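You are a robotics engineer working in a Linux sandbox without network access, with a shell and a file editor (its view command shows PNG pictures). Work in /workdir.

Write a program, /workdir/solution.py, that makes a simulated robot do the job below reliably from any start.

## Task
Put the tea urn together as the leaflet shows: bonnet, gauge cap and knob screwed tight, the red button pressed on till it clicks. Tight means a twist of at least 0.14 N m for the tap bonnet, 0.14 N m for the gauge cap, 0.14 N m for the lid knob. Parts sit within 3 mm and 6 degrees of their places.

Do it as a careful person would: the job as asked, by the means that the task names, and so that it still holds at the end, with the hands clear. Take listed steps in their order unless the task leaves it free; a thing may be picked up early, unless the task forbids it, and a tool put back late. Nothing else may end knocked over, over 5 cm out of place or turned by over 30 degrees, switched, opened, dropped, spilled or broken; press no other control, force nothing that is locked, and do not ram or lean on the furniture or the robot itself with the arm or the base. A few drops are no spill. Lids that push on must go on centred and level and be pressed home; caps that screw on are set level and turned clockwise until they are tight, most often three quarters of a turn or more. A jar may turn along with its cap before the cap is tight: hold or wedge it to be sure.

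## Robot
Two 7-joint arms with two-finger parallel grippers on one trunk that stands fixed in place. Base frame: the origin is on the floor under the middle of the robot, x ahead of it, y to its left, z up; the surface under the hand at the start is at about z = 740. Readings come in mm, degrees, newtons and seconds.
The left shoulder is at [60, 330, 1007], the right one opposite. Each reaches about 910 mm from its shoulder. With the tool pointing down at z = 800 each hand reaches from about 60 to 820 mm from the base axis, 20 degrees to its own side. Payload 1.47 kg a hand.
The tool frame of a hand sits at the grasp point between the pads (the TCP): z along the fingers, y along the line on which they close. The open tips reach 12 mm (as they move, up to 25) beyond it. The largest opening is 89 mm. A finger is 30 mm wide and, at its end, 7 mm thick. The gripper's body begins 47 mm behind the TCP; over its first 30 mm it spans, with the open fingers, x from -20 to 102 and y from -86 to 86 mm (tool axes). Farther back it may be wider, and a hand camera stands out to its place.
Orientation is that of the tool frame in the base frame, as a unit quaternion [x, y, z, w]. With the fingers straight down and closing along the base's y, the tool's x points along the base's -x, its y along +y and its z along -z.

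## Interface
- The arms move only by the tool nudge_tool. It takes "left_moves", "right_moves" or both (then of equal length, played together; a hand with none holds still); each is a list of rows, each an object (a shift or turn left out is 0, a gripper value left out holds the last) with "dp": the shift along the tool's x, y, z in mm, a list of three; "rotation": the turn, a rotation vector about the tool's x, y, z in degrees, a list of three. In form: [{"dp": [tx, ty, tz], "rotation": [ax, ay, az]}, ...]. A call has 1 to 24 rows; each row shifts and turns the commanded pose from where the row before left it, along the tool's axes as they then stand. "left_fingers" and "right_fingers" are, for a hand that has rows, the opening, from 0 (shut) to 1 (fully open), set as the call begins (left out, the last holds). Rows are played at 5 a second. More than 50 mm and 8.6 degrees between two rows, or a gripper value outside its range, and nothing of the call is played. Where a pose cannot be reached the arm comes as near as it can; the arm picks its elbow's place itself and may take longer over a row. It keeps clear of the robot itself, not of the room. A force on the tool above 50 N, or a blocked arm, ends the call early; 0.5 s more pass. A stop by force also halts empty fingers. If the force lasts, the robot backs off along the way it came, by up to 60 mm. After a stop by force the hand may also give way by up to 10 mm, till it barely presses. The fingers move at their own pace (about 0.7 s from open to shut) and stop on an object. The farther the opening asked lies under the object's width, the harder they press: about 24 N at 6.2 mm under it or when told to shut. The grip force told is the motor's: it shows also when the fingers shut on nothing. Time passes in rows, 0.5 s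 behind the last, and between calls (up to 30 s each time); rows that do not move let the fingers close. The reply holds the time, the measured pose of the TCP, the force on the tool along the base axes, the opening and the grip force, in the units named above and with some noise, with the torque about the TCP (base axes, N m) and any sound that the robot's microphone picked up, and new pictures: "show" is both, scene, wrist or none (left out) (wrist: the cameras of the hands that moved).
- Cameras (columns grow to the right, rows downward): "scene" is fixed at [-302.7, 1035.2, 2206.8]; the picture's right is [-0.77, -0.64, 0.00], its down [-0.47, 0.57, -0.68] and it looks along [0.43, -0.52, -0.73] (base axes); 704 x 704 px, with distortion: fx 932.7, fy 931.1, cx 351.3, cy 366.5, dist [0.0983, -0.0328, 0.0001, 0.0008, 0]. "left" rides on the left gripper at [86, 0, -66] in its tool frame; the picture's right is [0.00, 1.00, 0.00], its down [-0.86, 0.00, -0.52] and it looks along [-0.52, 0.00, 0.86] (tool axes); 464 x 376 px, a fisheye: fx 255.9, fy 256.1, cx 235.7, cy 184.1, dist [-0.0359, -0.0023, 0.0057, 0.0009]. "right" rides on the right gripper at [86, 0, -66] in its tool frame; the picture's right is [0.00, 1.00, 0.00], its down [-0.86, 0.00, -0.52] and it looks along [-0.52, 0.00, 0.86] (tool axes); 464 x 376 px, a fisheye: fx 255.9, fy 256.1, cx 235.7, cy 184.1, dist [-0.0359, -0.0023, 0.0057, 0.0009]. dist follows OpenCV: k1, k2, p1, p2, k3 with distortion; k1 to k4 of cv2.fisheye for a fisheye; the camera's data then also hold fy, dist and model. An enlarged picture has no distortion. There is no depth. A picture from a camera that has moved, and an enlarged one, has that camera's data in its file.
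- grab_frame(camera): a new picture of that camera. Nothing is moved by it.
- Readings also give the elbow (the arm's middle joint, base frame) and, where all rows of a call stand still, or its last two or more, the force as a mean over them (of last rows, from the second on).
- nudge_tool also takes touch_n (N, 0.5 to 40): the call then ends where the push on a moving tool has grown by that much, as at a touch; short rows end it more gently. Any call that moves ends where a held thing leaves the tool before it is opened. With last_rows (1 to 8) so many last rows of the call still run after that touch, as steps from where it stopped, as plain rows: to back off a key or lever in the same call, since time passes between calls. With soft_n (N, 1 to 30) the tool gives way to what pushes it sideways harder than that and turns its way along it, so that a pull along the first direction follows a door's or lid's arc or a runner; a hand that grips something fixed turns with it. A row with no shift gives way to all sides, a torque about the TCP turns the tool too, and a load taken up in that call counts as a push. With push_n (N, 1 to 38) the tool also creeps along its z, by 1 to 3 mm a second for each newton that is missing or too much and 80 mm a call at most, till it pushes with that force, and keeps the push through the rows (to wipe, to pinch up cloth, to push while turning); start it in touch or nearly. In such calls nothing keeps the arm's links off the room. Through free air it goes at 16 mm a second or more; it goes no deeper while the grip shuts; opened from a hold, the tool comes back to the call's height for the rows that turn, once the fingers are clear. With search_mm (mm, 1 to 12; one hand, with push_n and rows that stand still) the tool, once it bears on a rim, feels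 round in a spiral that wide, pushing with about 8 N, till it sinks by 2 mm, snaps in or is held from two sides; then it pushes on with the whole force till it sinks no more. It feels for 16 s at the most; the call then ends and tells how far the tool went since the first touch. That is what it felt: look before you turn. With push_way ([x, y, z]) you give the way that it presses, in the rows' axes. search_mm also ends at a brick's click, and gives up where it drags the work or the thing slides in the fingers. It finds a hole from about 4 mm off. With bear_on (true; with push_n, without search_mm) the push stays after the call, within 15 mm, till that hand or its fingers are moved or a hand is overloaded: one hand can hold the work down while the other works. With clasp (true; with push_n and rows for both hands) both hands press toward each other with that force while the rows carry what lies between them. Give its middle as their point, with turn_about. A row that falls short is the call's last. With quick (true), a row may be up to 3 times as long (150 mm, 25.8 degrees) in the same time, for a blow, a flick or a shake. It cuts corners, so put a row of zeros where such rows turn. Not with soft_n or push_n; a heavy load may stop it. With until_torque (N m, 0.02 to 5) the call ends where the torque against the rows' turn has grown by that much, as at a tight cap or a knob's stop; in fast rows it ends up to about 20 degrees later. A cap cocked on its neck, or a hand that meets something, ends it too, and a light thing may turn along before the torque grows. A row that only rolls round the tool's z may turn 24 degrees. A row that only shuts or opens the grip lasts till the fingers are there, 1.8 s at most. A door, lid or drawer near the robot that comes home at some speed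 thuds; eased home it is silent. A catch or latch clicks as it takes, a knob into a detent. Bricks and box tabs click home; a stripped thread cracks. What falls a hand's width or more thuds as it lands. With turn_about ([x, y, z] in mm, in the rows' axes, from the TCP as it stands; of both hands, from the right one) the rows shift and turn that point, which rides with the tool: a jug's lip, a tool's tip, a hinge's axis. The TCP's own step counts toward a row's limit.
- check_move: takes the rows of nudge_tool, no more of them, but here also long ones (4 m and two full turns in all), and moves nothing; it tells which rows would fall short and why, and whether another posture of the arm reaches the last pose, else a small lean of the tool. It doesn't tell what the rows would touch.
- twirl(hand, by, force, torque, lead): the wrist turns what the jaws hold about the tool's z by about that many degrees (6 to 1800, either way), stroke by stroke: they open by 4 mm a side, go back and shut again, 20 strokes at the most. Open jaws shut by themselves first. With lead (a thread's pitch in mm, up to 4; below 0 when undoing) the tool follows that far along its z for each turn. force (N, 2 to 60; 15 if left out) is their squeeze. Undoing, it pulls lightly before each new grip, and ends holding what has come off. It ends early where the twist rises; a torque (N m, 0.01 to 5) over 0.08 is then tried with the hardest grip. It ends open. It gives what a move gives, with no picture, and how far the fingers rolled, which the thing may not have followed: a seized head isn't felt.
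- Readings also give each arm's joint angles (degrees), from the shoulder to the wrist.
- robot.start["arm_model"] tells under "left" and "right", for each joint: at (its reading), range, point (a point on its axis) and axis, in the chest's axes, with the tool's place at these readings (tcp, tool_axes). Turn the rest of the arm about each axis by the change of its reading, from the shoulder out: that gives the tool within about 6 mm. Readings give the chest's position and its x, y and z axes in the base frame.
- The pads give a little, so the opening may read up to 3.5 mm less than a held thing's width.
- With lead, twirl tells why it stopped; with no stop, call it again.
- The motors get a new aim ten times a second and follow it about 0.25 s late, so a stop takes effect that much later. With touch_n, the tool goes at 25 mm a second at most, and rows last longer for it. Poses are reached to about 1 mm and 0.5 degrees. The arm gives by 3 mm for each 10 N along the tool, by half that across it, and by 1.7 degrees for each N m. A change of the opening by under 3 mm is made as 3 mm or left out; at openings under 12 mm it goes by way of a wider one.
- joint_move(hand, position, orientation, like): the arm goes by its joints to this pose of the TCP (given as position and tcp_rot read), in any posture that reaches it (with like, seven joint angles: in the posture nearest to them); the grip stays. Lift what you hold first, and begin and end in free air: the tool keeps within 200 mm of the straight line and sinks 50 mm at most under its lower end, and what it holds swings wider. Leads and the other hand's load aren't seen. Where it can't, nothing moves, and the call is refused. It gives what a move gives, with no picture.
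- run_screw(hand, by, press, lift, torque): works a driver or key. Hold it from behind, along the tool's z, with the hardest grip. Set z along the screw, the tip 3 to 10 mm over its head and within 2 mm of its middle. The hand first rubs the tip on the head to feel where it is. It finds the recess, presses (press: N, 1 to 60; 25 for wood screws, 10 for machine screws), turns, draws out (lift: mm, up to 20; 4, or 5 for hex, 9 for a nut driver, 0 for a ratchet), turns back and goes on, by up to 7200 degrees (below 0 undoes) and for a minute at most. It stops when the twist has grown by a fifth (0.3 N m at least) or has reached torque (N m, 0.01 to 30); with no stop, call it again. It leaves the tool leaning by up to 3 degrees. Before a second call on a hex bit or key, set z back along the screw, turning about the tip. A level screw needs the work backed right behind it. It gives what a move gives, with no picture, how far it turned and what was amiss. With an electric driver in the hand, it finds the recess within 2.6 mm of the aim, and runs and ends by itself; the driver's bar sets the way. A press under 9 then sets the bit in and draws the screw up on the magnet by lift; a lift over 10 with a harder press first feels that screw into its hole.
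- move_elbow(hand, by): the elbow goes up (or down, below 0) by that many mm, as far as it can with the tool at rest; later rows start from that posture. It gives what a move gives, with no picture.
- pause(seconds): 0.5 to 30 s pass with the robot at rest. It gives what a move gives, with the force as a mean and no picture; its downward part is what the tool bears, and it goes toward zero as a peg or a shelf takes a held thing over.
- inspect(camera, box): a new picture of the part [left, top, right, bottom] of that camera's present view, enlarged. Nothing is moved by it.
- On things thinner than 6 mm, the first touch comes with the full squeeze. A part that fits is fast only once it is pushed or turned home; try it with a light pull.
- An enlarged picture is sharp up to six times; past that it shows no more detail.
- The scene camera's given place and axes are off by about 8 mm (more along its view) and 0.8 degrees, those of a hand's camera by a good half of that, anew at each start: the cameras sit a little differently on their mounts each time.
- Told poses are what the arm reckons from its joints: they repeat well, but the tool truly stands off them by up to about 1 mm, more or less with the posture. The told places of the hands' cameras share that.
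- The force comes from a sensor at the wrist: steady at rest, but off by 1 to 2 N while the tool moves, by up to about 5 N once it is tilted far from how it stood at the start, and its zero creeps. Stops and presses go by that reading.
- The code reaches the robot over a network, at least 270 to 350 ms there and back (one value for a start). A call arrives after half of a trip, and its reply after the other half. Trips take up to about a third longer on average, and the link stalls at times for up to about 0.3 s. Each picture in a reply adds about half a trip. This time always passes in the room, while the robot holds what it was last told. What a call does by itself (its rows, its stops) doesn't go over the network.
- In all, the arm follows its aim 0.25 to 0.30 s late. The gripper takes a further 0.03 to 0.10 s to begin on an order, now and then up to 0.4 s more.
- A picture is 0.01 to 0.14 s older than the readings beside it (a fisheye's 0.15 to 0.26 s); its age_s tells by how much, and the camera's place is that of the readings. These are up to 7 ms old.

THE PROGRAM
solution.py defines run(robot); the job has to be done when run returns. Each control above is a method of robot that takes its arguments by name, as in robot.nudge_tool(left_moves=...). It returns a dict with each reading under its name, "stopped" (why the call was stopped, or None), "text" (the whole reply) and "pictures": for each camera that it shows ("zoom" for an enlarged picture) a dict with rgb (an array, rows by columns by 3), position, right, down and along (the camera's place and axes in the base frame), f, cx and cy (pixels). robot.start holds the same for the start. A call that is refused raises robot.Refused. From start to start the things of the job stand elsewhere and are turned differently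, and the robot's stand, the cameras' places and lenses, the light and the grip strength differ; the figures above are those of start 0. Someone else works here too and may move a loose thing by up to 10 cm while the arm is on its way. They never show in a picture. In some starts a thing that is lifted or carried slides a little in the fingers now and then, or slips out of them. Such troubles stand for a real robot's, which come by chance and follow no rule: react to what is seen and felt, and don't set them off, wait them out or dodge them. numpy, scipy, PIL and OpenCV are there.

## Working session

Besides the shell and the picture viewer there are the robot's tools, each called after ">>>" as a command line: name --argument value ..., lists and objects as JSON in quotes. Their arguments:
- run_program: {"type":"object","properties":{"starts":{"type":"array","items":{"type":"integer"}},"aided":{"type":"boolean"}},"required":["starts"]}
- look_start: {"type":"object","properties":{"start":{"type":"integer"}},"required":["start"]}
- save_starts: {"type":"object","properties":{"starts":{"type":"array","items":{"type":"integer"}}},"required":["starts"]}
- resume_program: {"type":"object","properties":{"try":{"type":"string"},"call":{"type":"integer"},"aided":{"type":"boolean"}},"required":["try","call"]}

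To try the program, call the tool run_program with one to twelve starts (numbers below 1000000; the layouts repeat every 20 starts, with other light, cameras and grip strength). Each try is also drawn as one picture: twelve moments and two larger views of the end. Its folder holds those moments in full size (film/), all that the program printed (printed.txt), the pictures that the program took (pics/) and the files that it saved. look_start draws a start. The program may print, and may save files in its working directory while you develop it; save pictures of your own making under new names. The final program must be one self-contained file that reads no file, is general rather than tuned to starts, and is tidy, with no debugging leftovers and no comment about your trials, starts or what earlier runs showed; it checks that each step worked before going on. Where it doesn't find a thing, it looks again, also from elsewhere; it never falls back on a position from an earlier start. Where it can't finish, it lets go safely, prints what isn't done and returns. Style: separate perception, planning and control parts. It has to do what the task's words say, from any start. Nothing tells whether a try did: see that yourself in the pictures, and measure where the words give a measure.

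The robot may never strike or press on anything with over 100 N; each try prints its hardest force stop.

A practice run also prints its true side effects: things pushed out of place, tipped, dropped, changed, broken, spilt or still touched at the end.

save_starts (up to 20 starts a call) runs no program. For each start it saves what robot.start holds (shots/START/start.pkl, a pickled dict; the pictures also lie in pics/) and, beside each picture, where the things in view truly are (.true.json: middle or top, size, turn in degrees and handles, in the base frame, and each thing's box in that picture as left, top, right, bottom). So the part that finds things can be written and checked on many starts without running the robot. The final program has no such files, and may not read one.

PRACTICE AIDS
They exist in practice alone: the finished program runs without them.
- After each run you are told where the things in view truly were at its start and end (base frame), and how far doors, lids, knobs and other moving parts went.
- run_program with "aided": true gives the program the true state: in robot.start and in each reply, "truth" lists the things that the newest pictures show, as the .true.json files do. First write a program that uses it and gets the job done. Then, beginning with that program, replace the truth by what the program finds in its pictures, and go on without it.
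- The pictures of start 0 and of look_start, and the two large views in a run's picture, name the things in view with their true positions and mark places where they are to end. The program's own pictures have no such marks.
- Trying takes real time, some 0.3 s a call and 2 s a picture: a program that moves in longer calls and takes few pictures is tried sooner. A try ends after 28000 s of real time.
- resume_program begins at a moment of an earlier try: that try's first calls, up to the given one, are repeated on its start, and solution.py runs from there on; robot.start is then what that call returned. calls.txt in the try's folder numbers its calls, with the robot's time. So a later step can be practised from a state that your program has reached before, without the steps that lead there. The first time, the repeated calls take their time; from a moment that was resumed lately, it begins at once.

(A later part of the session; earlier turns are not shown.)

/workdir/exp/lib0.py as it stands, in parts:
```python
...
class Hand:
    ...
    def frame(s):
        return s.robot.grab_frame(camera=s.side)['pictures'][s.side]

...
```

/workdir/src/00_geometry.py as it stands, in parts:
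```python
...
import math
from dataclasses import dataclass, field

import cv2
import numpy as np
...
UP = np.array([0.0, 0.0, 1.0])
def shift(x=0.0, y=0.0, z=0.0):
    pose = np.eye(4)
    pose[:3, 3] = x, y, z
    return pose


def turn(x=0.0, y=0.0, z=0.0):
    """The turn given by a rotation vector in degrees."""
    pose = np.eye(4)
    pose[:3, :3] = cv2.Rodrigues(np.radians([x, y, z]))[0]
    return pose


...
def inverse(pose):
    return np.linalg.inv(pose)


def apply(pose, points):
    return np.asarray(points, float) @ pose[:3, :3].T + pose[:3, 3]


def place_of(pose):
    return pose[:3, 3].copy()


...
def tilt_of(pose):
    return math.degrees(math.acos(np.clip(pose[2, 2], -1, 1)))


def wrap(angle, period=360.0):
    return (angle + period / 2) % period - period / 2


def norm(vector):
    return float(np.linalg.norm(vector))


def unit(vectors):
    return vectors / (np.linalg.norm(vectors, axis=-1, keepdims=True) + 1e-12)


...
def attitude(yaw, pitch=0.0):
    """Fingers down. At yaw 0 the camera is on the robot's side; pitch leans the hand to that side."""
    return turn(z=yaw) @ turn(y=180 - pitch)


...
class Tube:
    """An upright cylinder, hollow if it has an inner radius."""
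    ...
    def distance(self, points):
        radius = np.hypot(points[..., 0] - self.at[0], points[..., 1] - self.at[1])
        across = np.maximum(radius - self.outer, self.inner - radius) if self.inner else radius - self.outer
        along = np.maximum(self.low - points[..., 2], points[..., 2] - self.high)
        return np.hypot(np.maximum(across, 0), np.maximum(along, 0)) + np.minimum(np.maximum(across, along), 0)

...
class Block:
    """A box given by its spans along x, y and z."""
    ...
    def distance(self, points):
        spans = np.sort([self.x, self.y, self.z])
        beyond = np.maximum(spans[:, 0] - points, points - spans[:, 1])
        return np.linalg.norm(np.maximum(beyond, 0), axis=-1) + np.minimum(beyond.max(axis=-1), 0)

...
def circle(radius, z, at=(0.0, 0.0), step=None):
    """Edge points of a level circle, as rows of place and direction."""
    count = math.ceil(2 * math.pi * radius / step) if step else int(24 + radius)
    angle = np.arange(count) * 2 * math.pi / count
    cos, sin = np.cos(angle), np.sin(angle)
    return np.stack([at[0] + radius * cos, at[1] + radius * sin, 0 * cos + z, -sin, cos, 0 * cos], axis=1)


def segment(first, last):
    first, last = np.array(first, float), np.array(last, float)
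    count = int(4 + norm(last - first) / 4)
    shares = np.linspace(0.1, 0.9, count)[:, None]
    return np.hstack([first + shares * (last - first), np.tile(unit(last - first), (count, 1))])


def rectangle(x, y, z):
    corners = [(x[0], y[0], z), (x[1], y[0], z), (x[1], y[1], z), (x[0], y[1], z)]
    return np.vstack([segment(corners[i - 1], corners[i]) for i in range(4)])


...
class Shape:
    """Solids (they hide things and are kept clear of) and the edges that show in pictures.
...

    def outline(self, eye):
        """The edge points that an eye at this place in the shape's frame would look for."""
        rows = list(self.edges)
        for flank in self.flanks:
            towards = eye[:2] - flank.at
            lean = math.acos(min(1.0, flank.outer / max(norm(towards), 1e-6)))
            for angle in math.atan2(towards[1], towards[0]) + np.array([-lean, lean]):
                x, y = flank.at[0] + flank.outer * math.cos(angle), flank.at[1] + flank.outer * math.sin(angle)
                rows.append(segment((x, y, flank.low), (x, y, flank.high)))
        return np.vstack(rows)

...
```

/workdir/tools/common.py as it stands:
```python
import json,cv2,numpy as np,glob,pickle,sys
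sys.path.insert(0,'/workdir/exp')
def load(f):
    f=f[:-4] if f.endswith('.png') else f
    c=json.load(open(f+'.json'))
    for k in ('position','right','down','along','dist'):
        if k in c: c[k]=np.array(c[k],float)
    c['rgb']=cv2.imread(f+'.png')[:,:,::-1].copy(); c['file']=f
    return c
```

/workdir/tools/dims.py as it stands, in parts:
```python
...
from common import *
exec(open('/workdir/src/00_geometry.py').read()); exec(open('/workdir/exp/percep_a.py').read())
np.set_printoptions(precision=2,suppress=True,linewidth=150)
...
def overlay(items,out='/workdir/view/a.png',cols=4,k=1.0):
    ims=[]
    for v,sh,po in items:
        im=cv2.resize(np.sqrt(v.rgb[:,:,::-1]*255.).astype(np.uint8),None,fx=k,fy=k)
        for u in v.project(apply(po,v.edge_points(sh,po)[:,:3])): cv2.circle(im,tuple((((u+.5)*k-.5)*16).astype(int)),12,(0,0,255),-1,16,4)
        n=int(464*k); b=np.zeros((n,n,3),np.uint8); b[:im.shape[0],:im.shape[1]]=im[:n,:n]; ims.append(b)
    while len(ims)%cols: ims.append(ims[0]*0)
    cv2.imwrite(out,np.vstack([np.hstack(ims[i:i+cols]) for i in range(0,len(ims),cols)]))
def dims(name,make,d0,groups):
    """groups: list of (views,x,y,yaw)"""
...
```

View /workdir/view/a.png

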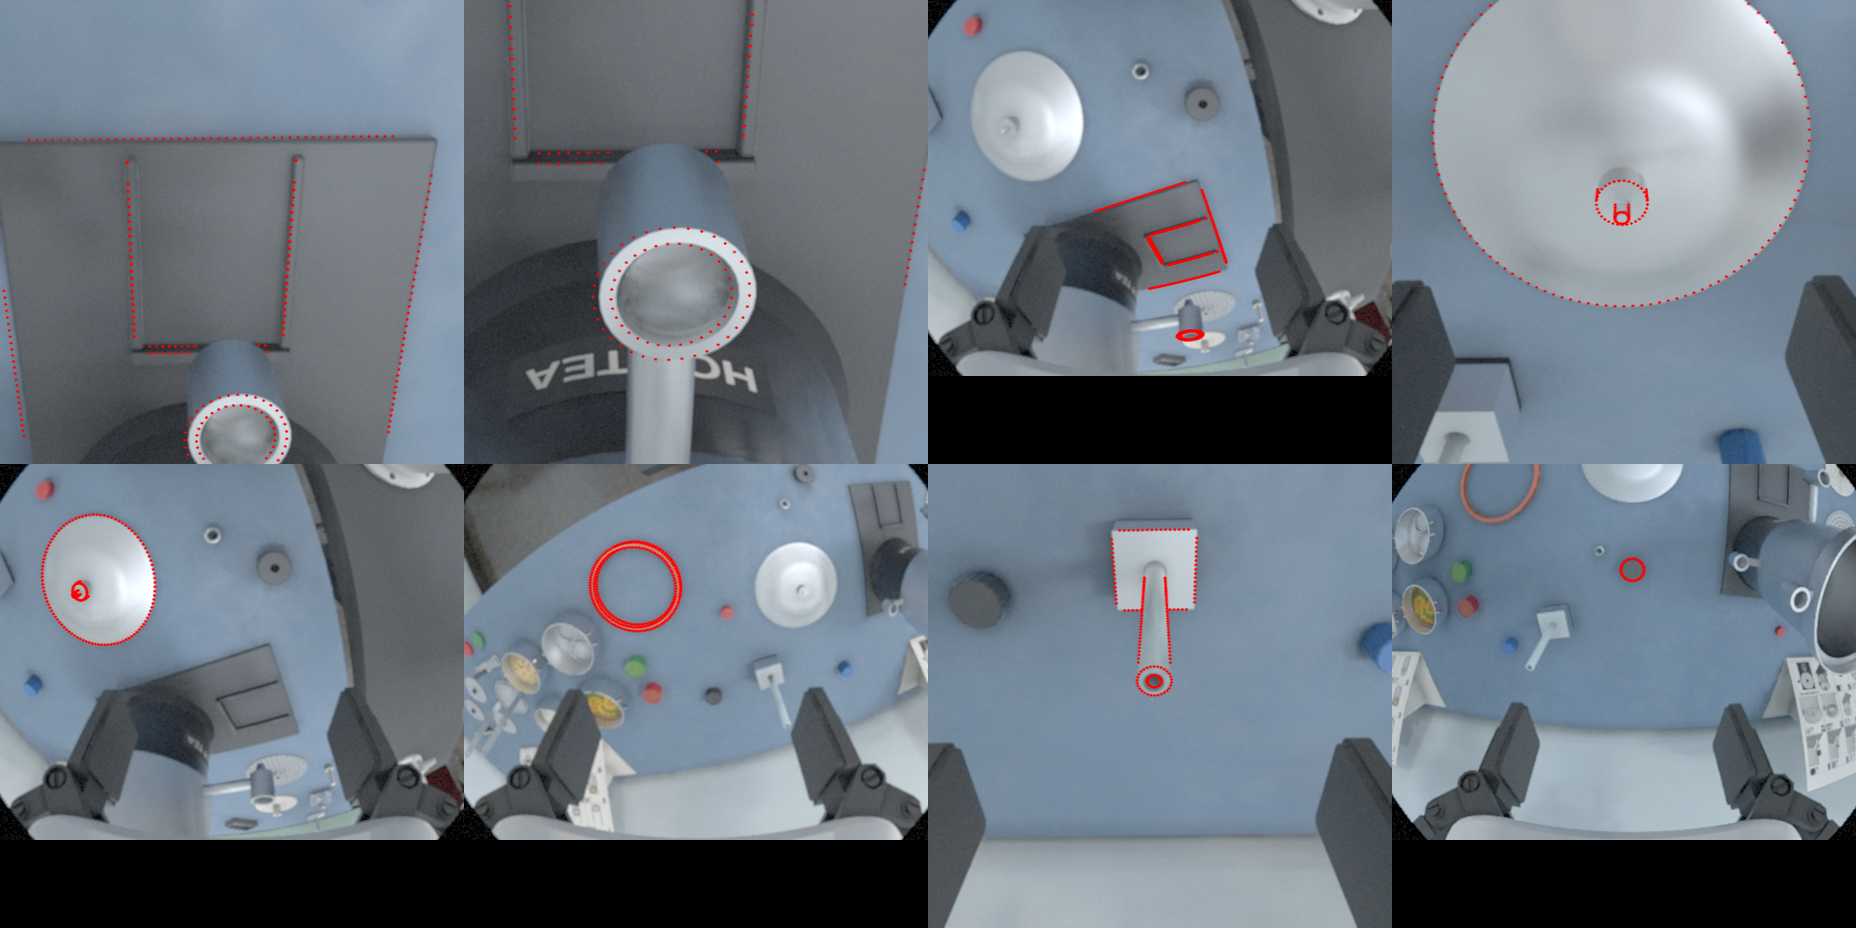

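```bash
cd /workdir
cat > src/10_models.py <<'E'


# ======================================================================================
# Models: the urn, its parts and the hand
# ======================================================================================

TABLE = 740.0

# The urn's frame lies on the table under the middle of its body; the tap points along -x.
TAP, GAUGE, MIDDLE = (-140.0, 0.0), (0.0, -110.0), (0.0, 0.0)
TAP_TOP, GAUGE_TOP, RIM_TOP, LEDGE = 145.0, 256.0, 251.0, 232.0

URN_SOLIDS = [
    Block((-185, 85), (-85, 85), (0, 6)),
    Tube(75, 0, 110), Tube(75, 110, LEDGE, 72), Tube(83.5, 228, LEDGE, 72), Tube(83.5, 228, RIM_TOP, 81),
    Tube(13, 112, TAP_TOP, 9.5, TAP), Tube(6, 98, 112, 0, TAP), Block((-130, -70), (-7, 7), (116, 130)),
    Tube(11, 236, GAUGE_TOP, 7.2, GAUGE), Block((-5, 5), (-100, -82), (238, 247)),
    Tube(11, 103, 125, 7.2, GAUGE), Block((-4, 4), (-100, -72), (110, 120)),
]
RIM_EDGES = [circle(83.5, RIM_TOP), circle(72, LEDGE)]
TAP_EDGES = [circle(12.7, TAP_TOP, TAP), circle(9.8, TAP_TOP, TAP)]
GAUGE_EDGES = [circle(11, GAUGE_TOP, GAUGE), circle(7.2, GAUGE_TOP, GAUGE)]
PLATE_EDGES = [segment((-185, -85, 5), (-185, 85, 5))] + [segment((-185, y, 5), (-60, y, 5)) for y in (-85, 85)]
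URN = Shape(URN_SOLIDS, RIM_EDGES + TAP_EDGES + GAUGE_EDGES + PLATE_EDGES)


def plain_cap(radius, height, hole=0.0):
    edges = [circle(radius - 0.5, height - 0.3), circle(radius, 0.3)] + ([circle(hole, height)] if hole else [])
    return Shape([Tube(radius, 0, height - 1, hole), Tube(radius - 0.5, 0, height - 0.3, hole)], edges,
                 [Tube(radius, 1, height - 1)])


def hub_disc(radius, height):
    return Shape([Tube(radius, 0, 3, 5), Tube(9, 0, height, 5)],
                 [circle(radius, 3), circle(9, height), circle(5, height)], [Tube(9, 3, height)])


def both(span):
    return span, (-span[1], -span[0])


PAN = Shape(
    [Block((-37.4, 37.4), (-27.9, 27.9), (0, 3))]
    + [Block(x, (-27.9, 27.9), (0, 20)) for x in both((34.5, 37.4))]
    + [Block((-37.4, 37.4), y, (0, 20)) for y in both((25, 27.9))],
    [rectangle((-37.4, 37.4), (-27.9, 27.9), z) for z in (0, 20)] + [rectangle((-34.5, 34.5), (-25, 25), 20)])
GRID = Shape(
    [Block((-33.5, 33.5), (-24, 24), (11, 14))]
    + [Block((-33.5, 33.5), y, (0, 14)) for y in both((21, 24))]
    + [Block(x, (-8, 8), (14, 27)) for x in both((29.5, 33.5))],
    [rectangle((-33.5, 33.5), (-24, 24), 14)] + [rectangle(x, (-8, 8), 27) for x in both((29.5, 33.5))])
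PLUNGER = Shape([Tube(8, 0, 12), Tube(4, 0, 45.5)], [circle(8, 0), circle(8, 12), circle(3.9, 45.5)],
                [Tube(8, 0, 12), Tube(4, 12, 45)])
SPRING = Shape([Tube(7.1, 0.8, 12.5, 5.4)], [circle(7.1, 12.5), circle(5.4, 12.5), circle(7.1, 1.2)], [Tube(7.1, 1, 12)])
GLASS = Shape([Tube(6, 0, 155, 3)], [circle(6, 155), circle(2.8, 155), circle(6, 0)], [Tube(6, 0, 155)])
HOLDER = Shape([Block((-25, 25), (-25, 25), (0, 35))], [rectangle((-25, 25), (-25, 25), 35)])
STEM = Shape([Tube(25, 0, 5), Tube(13, 52, 55), Tube(4.4, 0, 118), Tube(3, 0, 122)],
             [circle(25, 5), circle(13, 55), circle(3, 122)], [Tube(4.4, 12, 52), Tube(4.4, 55, 118)])
BASKET = Shape([Tube(55, 0, 45, 53), Tube(55, 0, 3.5, 5)], [circle(55, 45), circle(4.9, 3.5), circle(55, 0)])
RING = Shape([Tube(79.5, 0, 10, 72)], [circle(radius, z) for radius in (72, 79.5) for z in (0, 10)])
LID = Shape([Tube(79.7, 0, 3), Tube(40, 0, 14), Tube(10, 0, 29), Tube(2.5, 0, 39)],
            [circle(79.7, 3), circle(10, 29), circle(2.5, 39)], [Tube(10, 19, 29), Tube(2.5, 29, 39)])


@dataclass(frozen=True, eq=False)
class Part:
    """A part of the urn. Its frame lies in the middle of its foot."""
    name: str
    shape: Shape
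    radius: float
    height: float
    site: tuple            # where its foot belongs, in the urn's frame
    mouth: float           # how high its foot is there when it first meets what guides it
    width: float           # what the pads take between them
    floor: float           # how far down on it the finger tips may reach
    pitches: tuple         # how far the hand may lean while it holds it
    grips: tuple = ((0.0, 0.0),)
    oblong: bool = False
    stands: float = 0.0    # height of its foot above the table while it waits

    @property
    def skin(self):
        return self.shape.skin()


LEANING, ANY_LEAN = (10, 18), (0, 12, 24)
PARTS = [
    Part("drip pan", PAN, 47, 20, (*TAP, 6), 12, 56, 9, (32,), ((-29, 0),), oblong=True),
    Part("drip grid", GRID, 41, 27, (*TAP, 9), 26, 16, 18.3, (28,), ((-31.5, 0),), oblong=True),
    Part("tap plunger", PLUNGER, 8, 46, (*TAP, 115), TAP_TOP, 8, 33, LEANING),
    Part("tap spring", SPRING, 7.5, 13, (*TAP, 127), 161, 14, 5, LEANING),
    Part("tap bonnet", plain_cap(17, 16, 4.5), 17, 16, (*TAP, 133), 161, 34, 2.5, LEANING),
    Part("red tap button", plain_cap(11, 14), 11, 14, (*TAP, 152), 161, 22, 3, LEANING),
    Part("gauge tube", GLASS, 6, 155, (*GAUGE, 105), GAUGE_TOP, 12, 141, ANY_LEAN, stands=5),
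    Part("gauge cap", plain_cap(15, 28), 15, 28, (*GAUGE, 244), 262, 30, 8, ANY_LEAN),
    Part("pump stem", STEM, 25, 122, (*MIDDLE, 110), RIM_TOP, 9, 100, ANY_LEAN),
    Part("leaf basket", BASKET, 55.5, 45, (*MIDDLE, 165), 232, 2, 32, (0,), ((0, 54), (0, -54))),
    Part("white filter disc", hub_disc(49, 32), 49, 32, (*MIDDLE, 168), 232, 18, 14, (0,)),
    Part("water spreader", hub_disc(57, 16), 57, 16, (*MIDDLE, 210), 232, 18, 5, (0, 12)),
    Part("sealing ring", RING, 79.5, 10, (*MIDDLE, LEDGE), RIM_TOP, 7.5, 3, (0,), ((0, 75.7), (0, -75.7))),
    Part("urn lid", LID, 79.7, 39, (*MIDDLE, 242), RIM_TOP, 20, 19, (0, 12)),
    Part("lid knob", plain_cap(18, 22), 18, 22, (*MIDDLE, 271), 281, 36, 5, ANY_LEAN),
]
(DRIP_PAN, DRIP_GRID, TAP_PLUNGER, TAP_SPRING, TAP_BONNET, TAP_BUTTON, GAUGE_TUBE, GAUGE_CAP, PUMP_STEM,
 LEAF_BASKET, FILTER_DISC, SPREADER, SEALING_RING, URN_LID, LID_KNOB) = PARTS

FULL_OPENING = 88.8
PAD_HALF_WIDTH = 16.0


def tip_reach(gap):
    """How far the finger tips reach beyond the TCP: they swing on links 55 mm long."""
    return math.sqrt(55 ** 2 - (35.5 - (FULL_OPENING - gap) / 2) ** 2) - 30.0


def hand_shape(gap):
    """The gripper with its camera, in the tool frame."""
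    tip, side = tip_reach(gap), gap / 2
    solids = [Block((-26, 26), (-51, 51), (-85, -47)), Block((-37, 37), (-51, 51), (-185, -85)),
              Block((-56, -32), (-17, 17), (-120, -83)), Block((90, 110), (-13, 13), (-100, -67)),
              Block((37, 90), (-13, 13), (-125, -80))]
    joint, knuckle = np.array([side + 11, tip - 47]), np.array([48 + 0.385 * gap, -44 - 0.34 * gap])
    solids += [Block((-16, 16), y, (tip - 41, tip)) for y in both((side, side + 7))]
    solids += [Block((-11, 11), y, (tip - 54, tip - 9)) for y in both((side, side + 14))]
    for share in np.linspace(0, 1, 4):
        y, z = joint + share * (knuckle - joint)
        solids += [Block((-10, 10), span, (z - 12, z + 7)) for span in both((y - 7, y + 7))]
    return Shape(solids)
E
cat > src/30_planning.py <<'E'


# ======================================================================================
# Planning: postures, clearance and grasps
# ======================================================================================

class Arm:
    """The kinematics of one arm, always with the elbow straight up."""

    def __init__(self, start, side):
        model = start["arm_model"][side]
        chest = shift(*start["chest position"])
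        chest[:3, :3] = np.array(start["chest axes"], float).T
        self.sign = 1 if side == "left" else -1
        self.home, self.limits = np.array(model["at"]), np.array(model["range"])
        self.points, self.axes = apply(chest, model["point"]), unit(np.array(model["axis"]) @ chest[:3, :3].T)
        self.tool = shift(*apply(chest, model["tcp"]))
        self.tool[:3, :3] = Rotation.from_matrix(chest[:3, :3] @ np.array(model["tool_axes"]).T).as_matrix()
        self.shoulder = self.points[0]

    def forward(self, joints):
        """The tool's pose, and a point on each joint's axis with that axis."""
        turns = Rotation.from_rotvec(self.axes * np.radians(joints - self.home)[:, None]).as_matrix()
        chain, points, axes = np.eye(4), np.empty((7, 3)), np.empty((7, 3))
        for i, (point, axis, link) in enumerate(zip(self.points, self.axes, turns)):
            points[i], axes[i] = chain[:3, :3] @ point + chain[:3, 3], chain[:3, :3] @ axis
            chain[:3, 3] += chain[:3, :3] @ (point - link @ point)
            chain[:3, :3] = chain[:3, :3] @ link
        return chain @ self.tool, points, axes

    def bearing(self, point):
        return math.degrees(math.atan2(point[1] - self.shoulder[1], point[0] - self.shoulder[0]))

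    def solve(self, pose):
        """Joint angles for this pose of the tool, or None where it is out of reach or near a limit."""
        free = [0, 1, 3, 4, 5, 6]
        joints = np.array([-self.sign * self.bearing(place_of(pose)), 5, 0, 95, 0, 85, 0.0])
        tool, _, axes = self.forward(joints)
        joints[6] = math.degrees(math.atan2(np.cross(tool[:3, 0], pose[:3, 0]) @ axes[6], tool[:3, 0] @ pose[:3, 0]))
        for _ in range(25):
            tool, points, axes = self.forward(joints)
            miss = np.r_[(pose - tool)[:3, 3] / 300, cv2.Rodrigues(pose[:3, :3] @ tool[:3, :3].T)[0].ravel()]
            if norm(miss) < 1e-3:
                joints[6] = wrap(joints[6])
                spare = np.minimum(joints - self.limits[:, 0], self.limits[:, 1] - joints)
                return joints if spare.min() > 4 and joints[3] > 28 else None
            slopes = np.vstack([np.cross(axes, tool[:3, 3] - points).T / 300, axes.T])[:, free]
            step = np.degrees(np.linalg.solve(slopes.T @ slopes + 1e-3 * np.eye(6), slopes.T @ miss))
            joints[free] += step * min(1.0, 30 / abs(step).max())
        return None

    def forearm(self, joints):
        """Middles of balls, 60 mm in radius, that cover the arm from the elbow to the gripper."""
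        tool, points, _ = self.forward(joints)
        corners = points[3], points[5], apply(tool, (0, 0, -235))
        return np.vstack([np.linspace(corners[0], corners[1], 8), np.linspace(corners[1], corners[2], 3)])

    def strain(self, joints):
        """Grows as the arm comes near full stretch or the end of a joint's range."""
        spare = np.minimum(joints - self.limits[:, 0], self.limits[:, 1] - joints)
        return float(np.sum(np.maximum(0, 1 - spare / 30) ** 2) * 10 + max(0.0, 55 - joints[3]) / 2 + abs(joints[4]) / 15)


@dataclass
class Room:
    """What is known to stand where."""
    urn: np.ndarray = None
    fixtures: dict = field(default_factory=dict)   # name: shape and pose
    loose: dict = field(default_factory=dict)      # part: pose
    fitted: dict = field(default_factory=dict)     # part: pose

    def site(self, part):
        return self.urn @ shift(*part.site)

    def things(self, but=None):
        parts = [(part.shape, pose) for part, pose in {**self.loose, **self.fitted}.items() if part is not but]
        return parts + list(self.fixtures.values()) + ([] if self.urn is None else [(URN, self.urn)])

    def clearance(self, points, but=None, enough=80.0):
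        """How far these points stay from all known things."""
        least = enough
        for shape, pose in self.things(but):
            near = points[np.linalg.norm(points - pose[:3, 3], axis=1) < shape.size + least]
            if len(near):
                least = min(least, shape.distance(apply(inverse(pose), near)).min())
        return least


@dataclass
class Plan:
    """How one hand takes a part and where it holds it at its site."""
    side: str
    grasp: np.ndarray
    release: np.ndarray
    cost: float


def grasp_in_part(part, grip, pitch):
    """The tool's pose in the part's frame. A leaning hand holds it nearer the pads' lower corner."""
    pad = min(12.0, pitch / 2.5)
    height = part.floor + (PAD_HALF_WIDTH - 2 - pad) * math.sin(math.radians(pitch))
    return shift(*grip, height) @ attitude(0, pitch) @ shift(-pad, 0, -tip_reach(part.width))


def opening_for(part):
    return min(FULL_OPENING, part.width + 20)


def look_height(part):
    """How far above its grasp the hand stops to look at a part."""
    return part.height - part.floor + 22 + 0.6 * part.radius


def hover_height(part):
    """How far above its site a part is held while the hand looks at both."""
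    return part.mouth - part.site[2] + 20 + 0.7 * part.radius


def pose_cost(arm, room, tool, skin, rises, but=None, margin=4.0):
    """The cost of coming straight down through these heights to a pose, or None if it can't be done."""
    postures = [arm.solve(shift(z=rise) @ tool) for rise in (rises[0], rises[-1])]
    if any(joints is None for joints in postures) or abs(postures[0][6] - postures[1][6]) > 90:
        return None
    points = apply(tool, skin)
    clear = min(room.clearance(points + rise * UP, but, 30.0) for rise in rises)
    clear = min(clear, room.clearance(arm.forearm(postures[0]), but, 90.0) - 60)
    if clear < margin:
        return None
    return max(arm.strain(joints) for joints in postures) + 60 / clear + abs(postures[0][6]) / 60


def cheapest(choices):
    return min((choice for choice in choices if choice[0] is not None), key=lambda choice: choice[0], default=(None, None))


def plan_release(arm, room, part, in_part):
    """The best pose of the tool with the part at its site."""
    skin = hand_shape(part.width + 8).skin(12)
    skin = skin[skin[:, 2] < -20]
    if part.oblong:
        yaws = [0]
    elif part.site[:2] == TAP:
        yaws = [arm.sign * yaw for yaw in (10, 25, 40)]
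    else:
        yaws = range(0, 360, 20)
    tools = [room.site(part) @ turn(z=yaw) @ in_part for yaw in yaws]
    rises = 0, hover_height(part) / 2, hover_height(part)
    return cheapest((pose_cost(arm, room, tool, skin, rises, part, 0.5), tool) for tool in tools)


def plan_pick(arm, room, part, in_part):
    """The best pose of the tool on the part where it waits."""
    skin = hand_shape(opening_for(part)).skin(12)
    skin = skin[skin[:, 2] < -20] if part.stands else skin
    tools = [room.loose[part] @ turn(z=yaw) @ in_part for yaw in range(0, 360, 180 if part.oblong else 20)]
    rises = 0, 25, look_height(part), look_height(part) + 60
    return cheapest((pose_cost(arm, room, tool, skin, rises, part), tool) for tool in tools)


def plan_part(arms, room, part):
    """Ways to bring a part to its site, the best first."""
    plans = []
    for (side, arm), pitch, grip in itertools.product(arms.items(), part.pitches, part.grips):
        if norm(place_of(room.loose[part]) - arm.shoulder) > 950:
            continue
        in_part = grasp_in_part(part, grip, pitch)
        pick_cost, grasp = plan_pick(arm, room, part, in_part)
        release_cost, release = (None, None) if grasp is None else plan_release(arm, room, part, in_part)
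        if release is not None:
            plans.append(Plan(side, grasp, release, pick_cost + release_cost + pitch / 3))
    return sorted(plans, key=lambda plan: plan.cost)
E
python3 - <<'E'
import re
p='/workdir/src/00_geometry.py'; s=open(p).read()
s=s.replace('''    def outline(self, eye):''','''    @cached_property
    def size(self):
        """How far it reaches from its origin."""
        return float(np.linalg.norm(self.skin(40), axis=1).max())

    def outline(self, eye):''').replace("from dataclasses import dataclass, field\n","from dataclasses import dataclass, field\nfrom functools import cached_property\n")
open(p,'w').write(s)
E
cat > tools/plantest.py <<'E'
import sys,time; sys.path.insert(0,'/workdir/tools')
from common import *
for f in ('00_geometry','10_models','30_planning'): exec(open(f'/workdir/src/{f}.py').read())
def truth(s):
    T={}
    for c in ('scene','left','right'):
        for t in json.load(open(f'/workdir/shots/{s}/pics/000_{c}.true.json'))['things']: T[t['name']]=t
    return T
for s in map(int,sys.argv[1:]):
    st=pickle.load(open(f'/workdir/shots/{s}/start.pkl','rb')); T=truth(s)
    arms={k:Arm(st,k) for k in ('left','right')}; room=Room(shift(*(np.array(T['tea urn']['centre'][:2])+[50,18]),740))
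    for k,a in arms.items(): room.fixtures[k]=(Shape([Tube(75,0,340)]),shift(*a.shoulder[:2],740))
    room.fixtures['leaf']=(Shape([Block((-80,80),(-200,200),(0,100)),Block((-40,80),(-200,200),(0,266))]),room.urn@shift(300,268))
    for p in PARTS:
        if p.name in T: t=T[p.name]; room.loose[p]=shift(*t['centre'][:2],740+p.stands)@turn(z=t['yaw']+90)
    out=[];t0=time.time()
    for p in PARTS:
        if p not in room.loose: out.append(p.name.split()[-1]+':?'); continue
        pl=plan_part(arms,room,p)
        out.append(p.name.split()[-1]+':'+('NONE%s'%place_of(room.loose[p])[:2] if not pl else '%s%.0f/%.0f'%(pl[0].side[0],180-tilt_of(pl[0].grasp),pl[0].cost)))
        del room.loose[p]; room.fitted[p]=room.site(p)
    print(s,' '.join(out),'%.0fs'%(time.time()-t0),flush=True)
E
python3 tools/plantest.py 0 1 12
```

```text
0 pan:l32/34 grid:l28/24 plunger:l10/11 spring:r10/13 bonnet:l10/12 button:NONE[712. 115.] tube:r12/13 cap:r0/7 stem:l0/8 basket:NONE[645. 268.] disc:l0/10 spreader:l0/4 ring:r0/4 lid:l0/4 knob:r0/10 7s
1 pan:l32/26 grid:l28/23 plunger:l10/11 spring:r10/12 bonnet:r10/13 button:r10/12 tube:r24/30 cap:r0/4 stem:l24/19 basket:NONE[578. 107.] disc:NONE[579. 292.] spreader:r0/4 ring:r0/5 lid:r12/11 knob:r0/6 7s
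12 pan:l32/24 grid:r28/27 plunger:r10/11 spring:l10/12 bonnet:l10/12 button:r10/11 tube:r0/4 cap:r0/4 stem:l0/6 basket:NONE[557. 153.] disc:l0/9 spreader:r0/4 ring:r0/4 lid:r0/4 knob:r0/4 6s
```

```bash
cd /workdir; ls; cat src/00_geometry.py
```

```text
exp
pics
runs
shots
solution.py
src
start0
tools
view
"""Puts the tea urn together in the leaflet's order.

Parts of this file: geometry, models, perception, planning, control, the job.
Units are mm, degrees, newtons and N m. A pose is a 4 x 4 matrix in the base frame.
"""
import itertools
import math
from dataclasses import dataclass, field
from functools import cached_property

import cv2
import numpy as np
from scipy.spatial.transform import Rotation

# ======================================================================================
# Geometry
# ======================================================================================

UP = np.array([0.0, 0.0, 1.0])


def shift(x=0.0, y=0.0, z=0.0):
    pose = np.eye(4)
    pose[:3, 3] = x, y, z
    return pose


def turn(x=0.0, y=0.0, z=0.0):
    """The turn given by a rotation vector in degrees."""
    pose = np.eye(4)
    pose[:3, :3] = cv2.Rodrigues(np.radians([x, y, z]))[0]
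    return pose


def nudge(values):
    """The pose of six values: a shift and a rotation vector."""
    return shift(*values[:3]) @ turn(*values[3:6])


def inverse(pose):
    return np.linalg.inv(pose)


def apply(pose, points):
    return np.asarray(points, float) @ pose[:3, :3].T + pose[:3, 3]


def place_of(pose):
    return pose[:3, 3].copy()


def rotation_of(pose):
    return np.degrees(Rotation.from_matrix(pose[:3, :3]).as_rotvec())


def yaw_of(pose):
    return math.degrees(math.atan2(pose[1, 0], pose[0, 0]))


def tilt_of(pose):
    return math.degrees(math.acos(np.clip(pose[2, 2], -1, 1)))


def wrap(angle, period=360.0):
    return (angle + period / 2) % period - period / 2


def norm(vector):
    return float(np.linalg.norm(vector))


def unit(vectors):
    return vectors / (np.linalg.norm(vectors, axis=-1, keepdims=True) + 1e-12)


def blend(first, second, share):
    """The pose that lies this share of the straight way from one pose to another."""
    pose = first @ turn(*(share * rotation_of(inverse(first) @ second)))
    pose[:3, 3] = (1 - share) * first[:3, 3] + share * second[:3, 3]
    return pose


def attitude(yaw, pitch=0.0):
    """Fingers down. At yaw 0 the camera is on the robot's side; pitch leans the hand to that side."""
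    return turn(z=yaw) @ turn(y=180 - pitch)


@dataclass(frozen=True)
class Tube:
    """An upright cylinder, hollow if it has an inner radius."""
    outer: float
    low: float
    high: float
    inner: float = 0.0
    at: tuple = (0.0, 0.0)

    def distance(self, points):
        radius = np.hypot(points[..., 0] - self.at[0], points[..., 1] - self.at[1])
        across = np.maximum(radius - self.outer, self.inner - radius) if self.inner else radius - self.outer
        along = np.maximum(self.low - points[..., 2], points[..., 2] - self.high)
        return np.hypot(np.maximum(across, 0), np.maximum(along, 0)) + np.minimum(np.maximum(across, along), 0)

    def skin(self, step):
        return np.vstack([circle(self.outer, z, self.at, step)[:, :3] for z in spaced(self.low, self.high, step)])


@dataclass(frozen=True)
class Block:
    """A box given by its spans along x, y and z."""
    x: tuple
    y: tuple
    z: tuple

    def distance(self, points):
        spans = np.sort([self.x, self.y, self.z])
        beyond = np.maximum(spans[:, 0] - points, points - spans[:, 1])
        return np.linalg.norm(np.maximum(beyond, 0), axis=-1) + np.minimum(beyond.max(axis=-1), 0)

    def skin(self, step):
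        points = np.array(list(itertools.product(*(spaced(*span, step) for span in (self.x, self.y, self.z)))))
        return points[self.distance(points) > -1e-6]


def spaced(first, last, step):
    return np.linspace(first, last, math.ceil(abs(last - first) / step) + 1)


def circle(radius, z, at=(0.0, 0.0), step=None):
    """Edge points of a level circle, as rows of place and direction."""
    count = math.ceil(2 * math.pi * radius / step) if step else int(24 + radius)
    angle = np.arange(count) * 2 * math.pi / count
    cos, sin = np.cos(angle), np.sin(angle)
    return np.stack([at[0] + radius * cos, at[1] + radius * sin, 0 * cos + z, -sin, cos, 0 * cos], axis=1)


def segment(first, last):
    first, last = np.array(first, float), np.array(last, float)
    count = int(4 + norm(last - first) / 4)
    shares = np.linspace(0.1, 0.9, count)[:, None]
    return np.hstack([first + shares * (last - first), np.tile(unit(last - first), (count, 1))])


def rectangle(x, y, z):
    corners = [(x[0], y[0], z), (x[1], y[0], z), (x[1], y[1], z), (x[0], y[1], z)]
    return np.vstack([segment(corners[i - 1], corners[i]) for i in range(4)])


@dataclass(frozen=True)
class Shape:
    """Solids (they hide things and are kept clear of) and the edges that show in pictures.

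    Flanks are cylinders whose two outlines show, wherever the eye is.
    """
    solids: list
    edges: list = ()
    flanks: list = ()

    def distance(self, points):
        return np.min([solid.distance(points) for solid in self.solids], axis=0)

    def skin(self, step=8.0):
        return np.vstack([solid.skin(step) for solid in self.solids])

    @cached_property
    def size(self):
        """How far it reaches from its origin."""
        return float(np.linalg.norm(self.skin(40), axis=1).max())

    def outline(self, eye):
        """The edge points that an eye at this place in the shape's frame would look for."""
        rows = list(self.edges)
        for flank in self.flanks:
            towards = eye[:2] - flank.at
            lean = math.acos(min(1.0, flank.outer / max(norm(towards), 1e-6)))
            for angle in math.atan2(towards[1], towards[0]) + np.array([-lean, lean]):
                x, y = flank.at[0] + flank.outer * math.cos(angle), flank.at[1] + flank.outer * math.sin(angle)
                rows.append(segment((x, y, flank.low), (x, y, flank.high)))
        return np.vstack(rows)

    def hides(self, points, eye):
        """Which points this shape hides from the eye, all in its own frame."""
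        ways = unit(eye - points)
        ends = np.linalg.norm(eye - points, axis=1) - 5
        gone, hidden = np.full(len(points), 1.0), np.zeros(len(points), bool)
        for _ in range(40):
            clear = self.distance(points + gone[:, None] * ways)
            hidden |= (clear < -0.15) & (gone < ends)
            gone += np.maximum(clear, 0.7)
        return hidden
```

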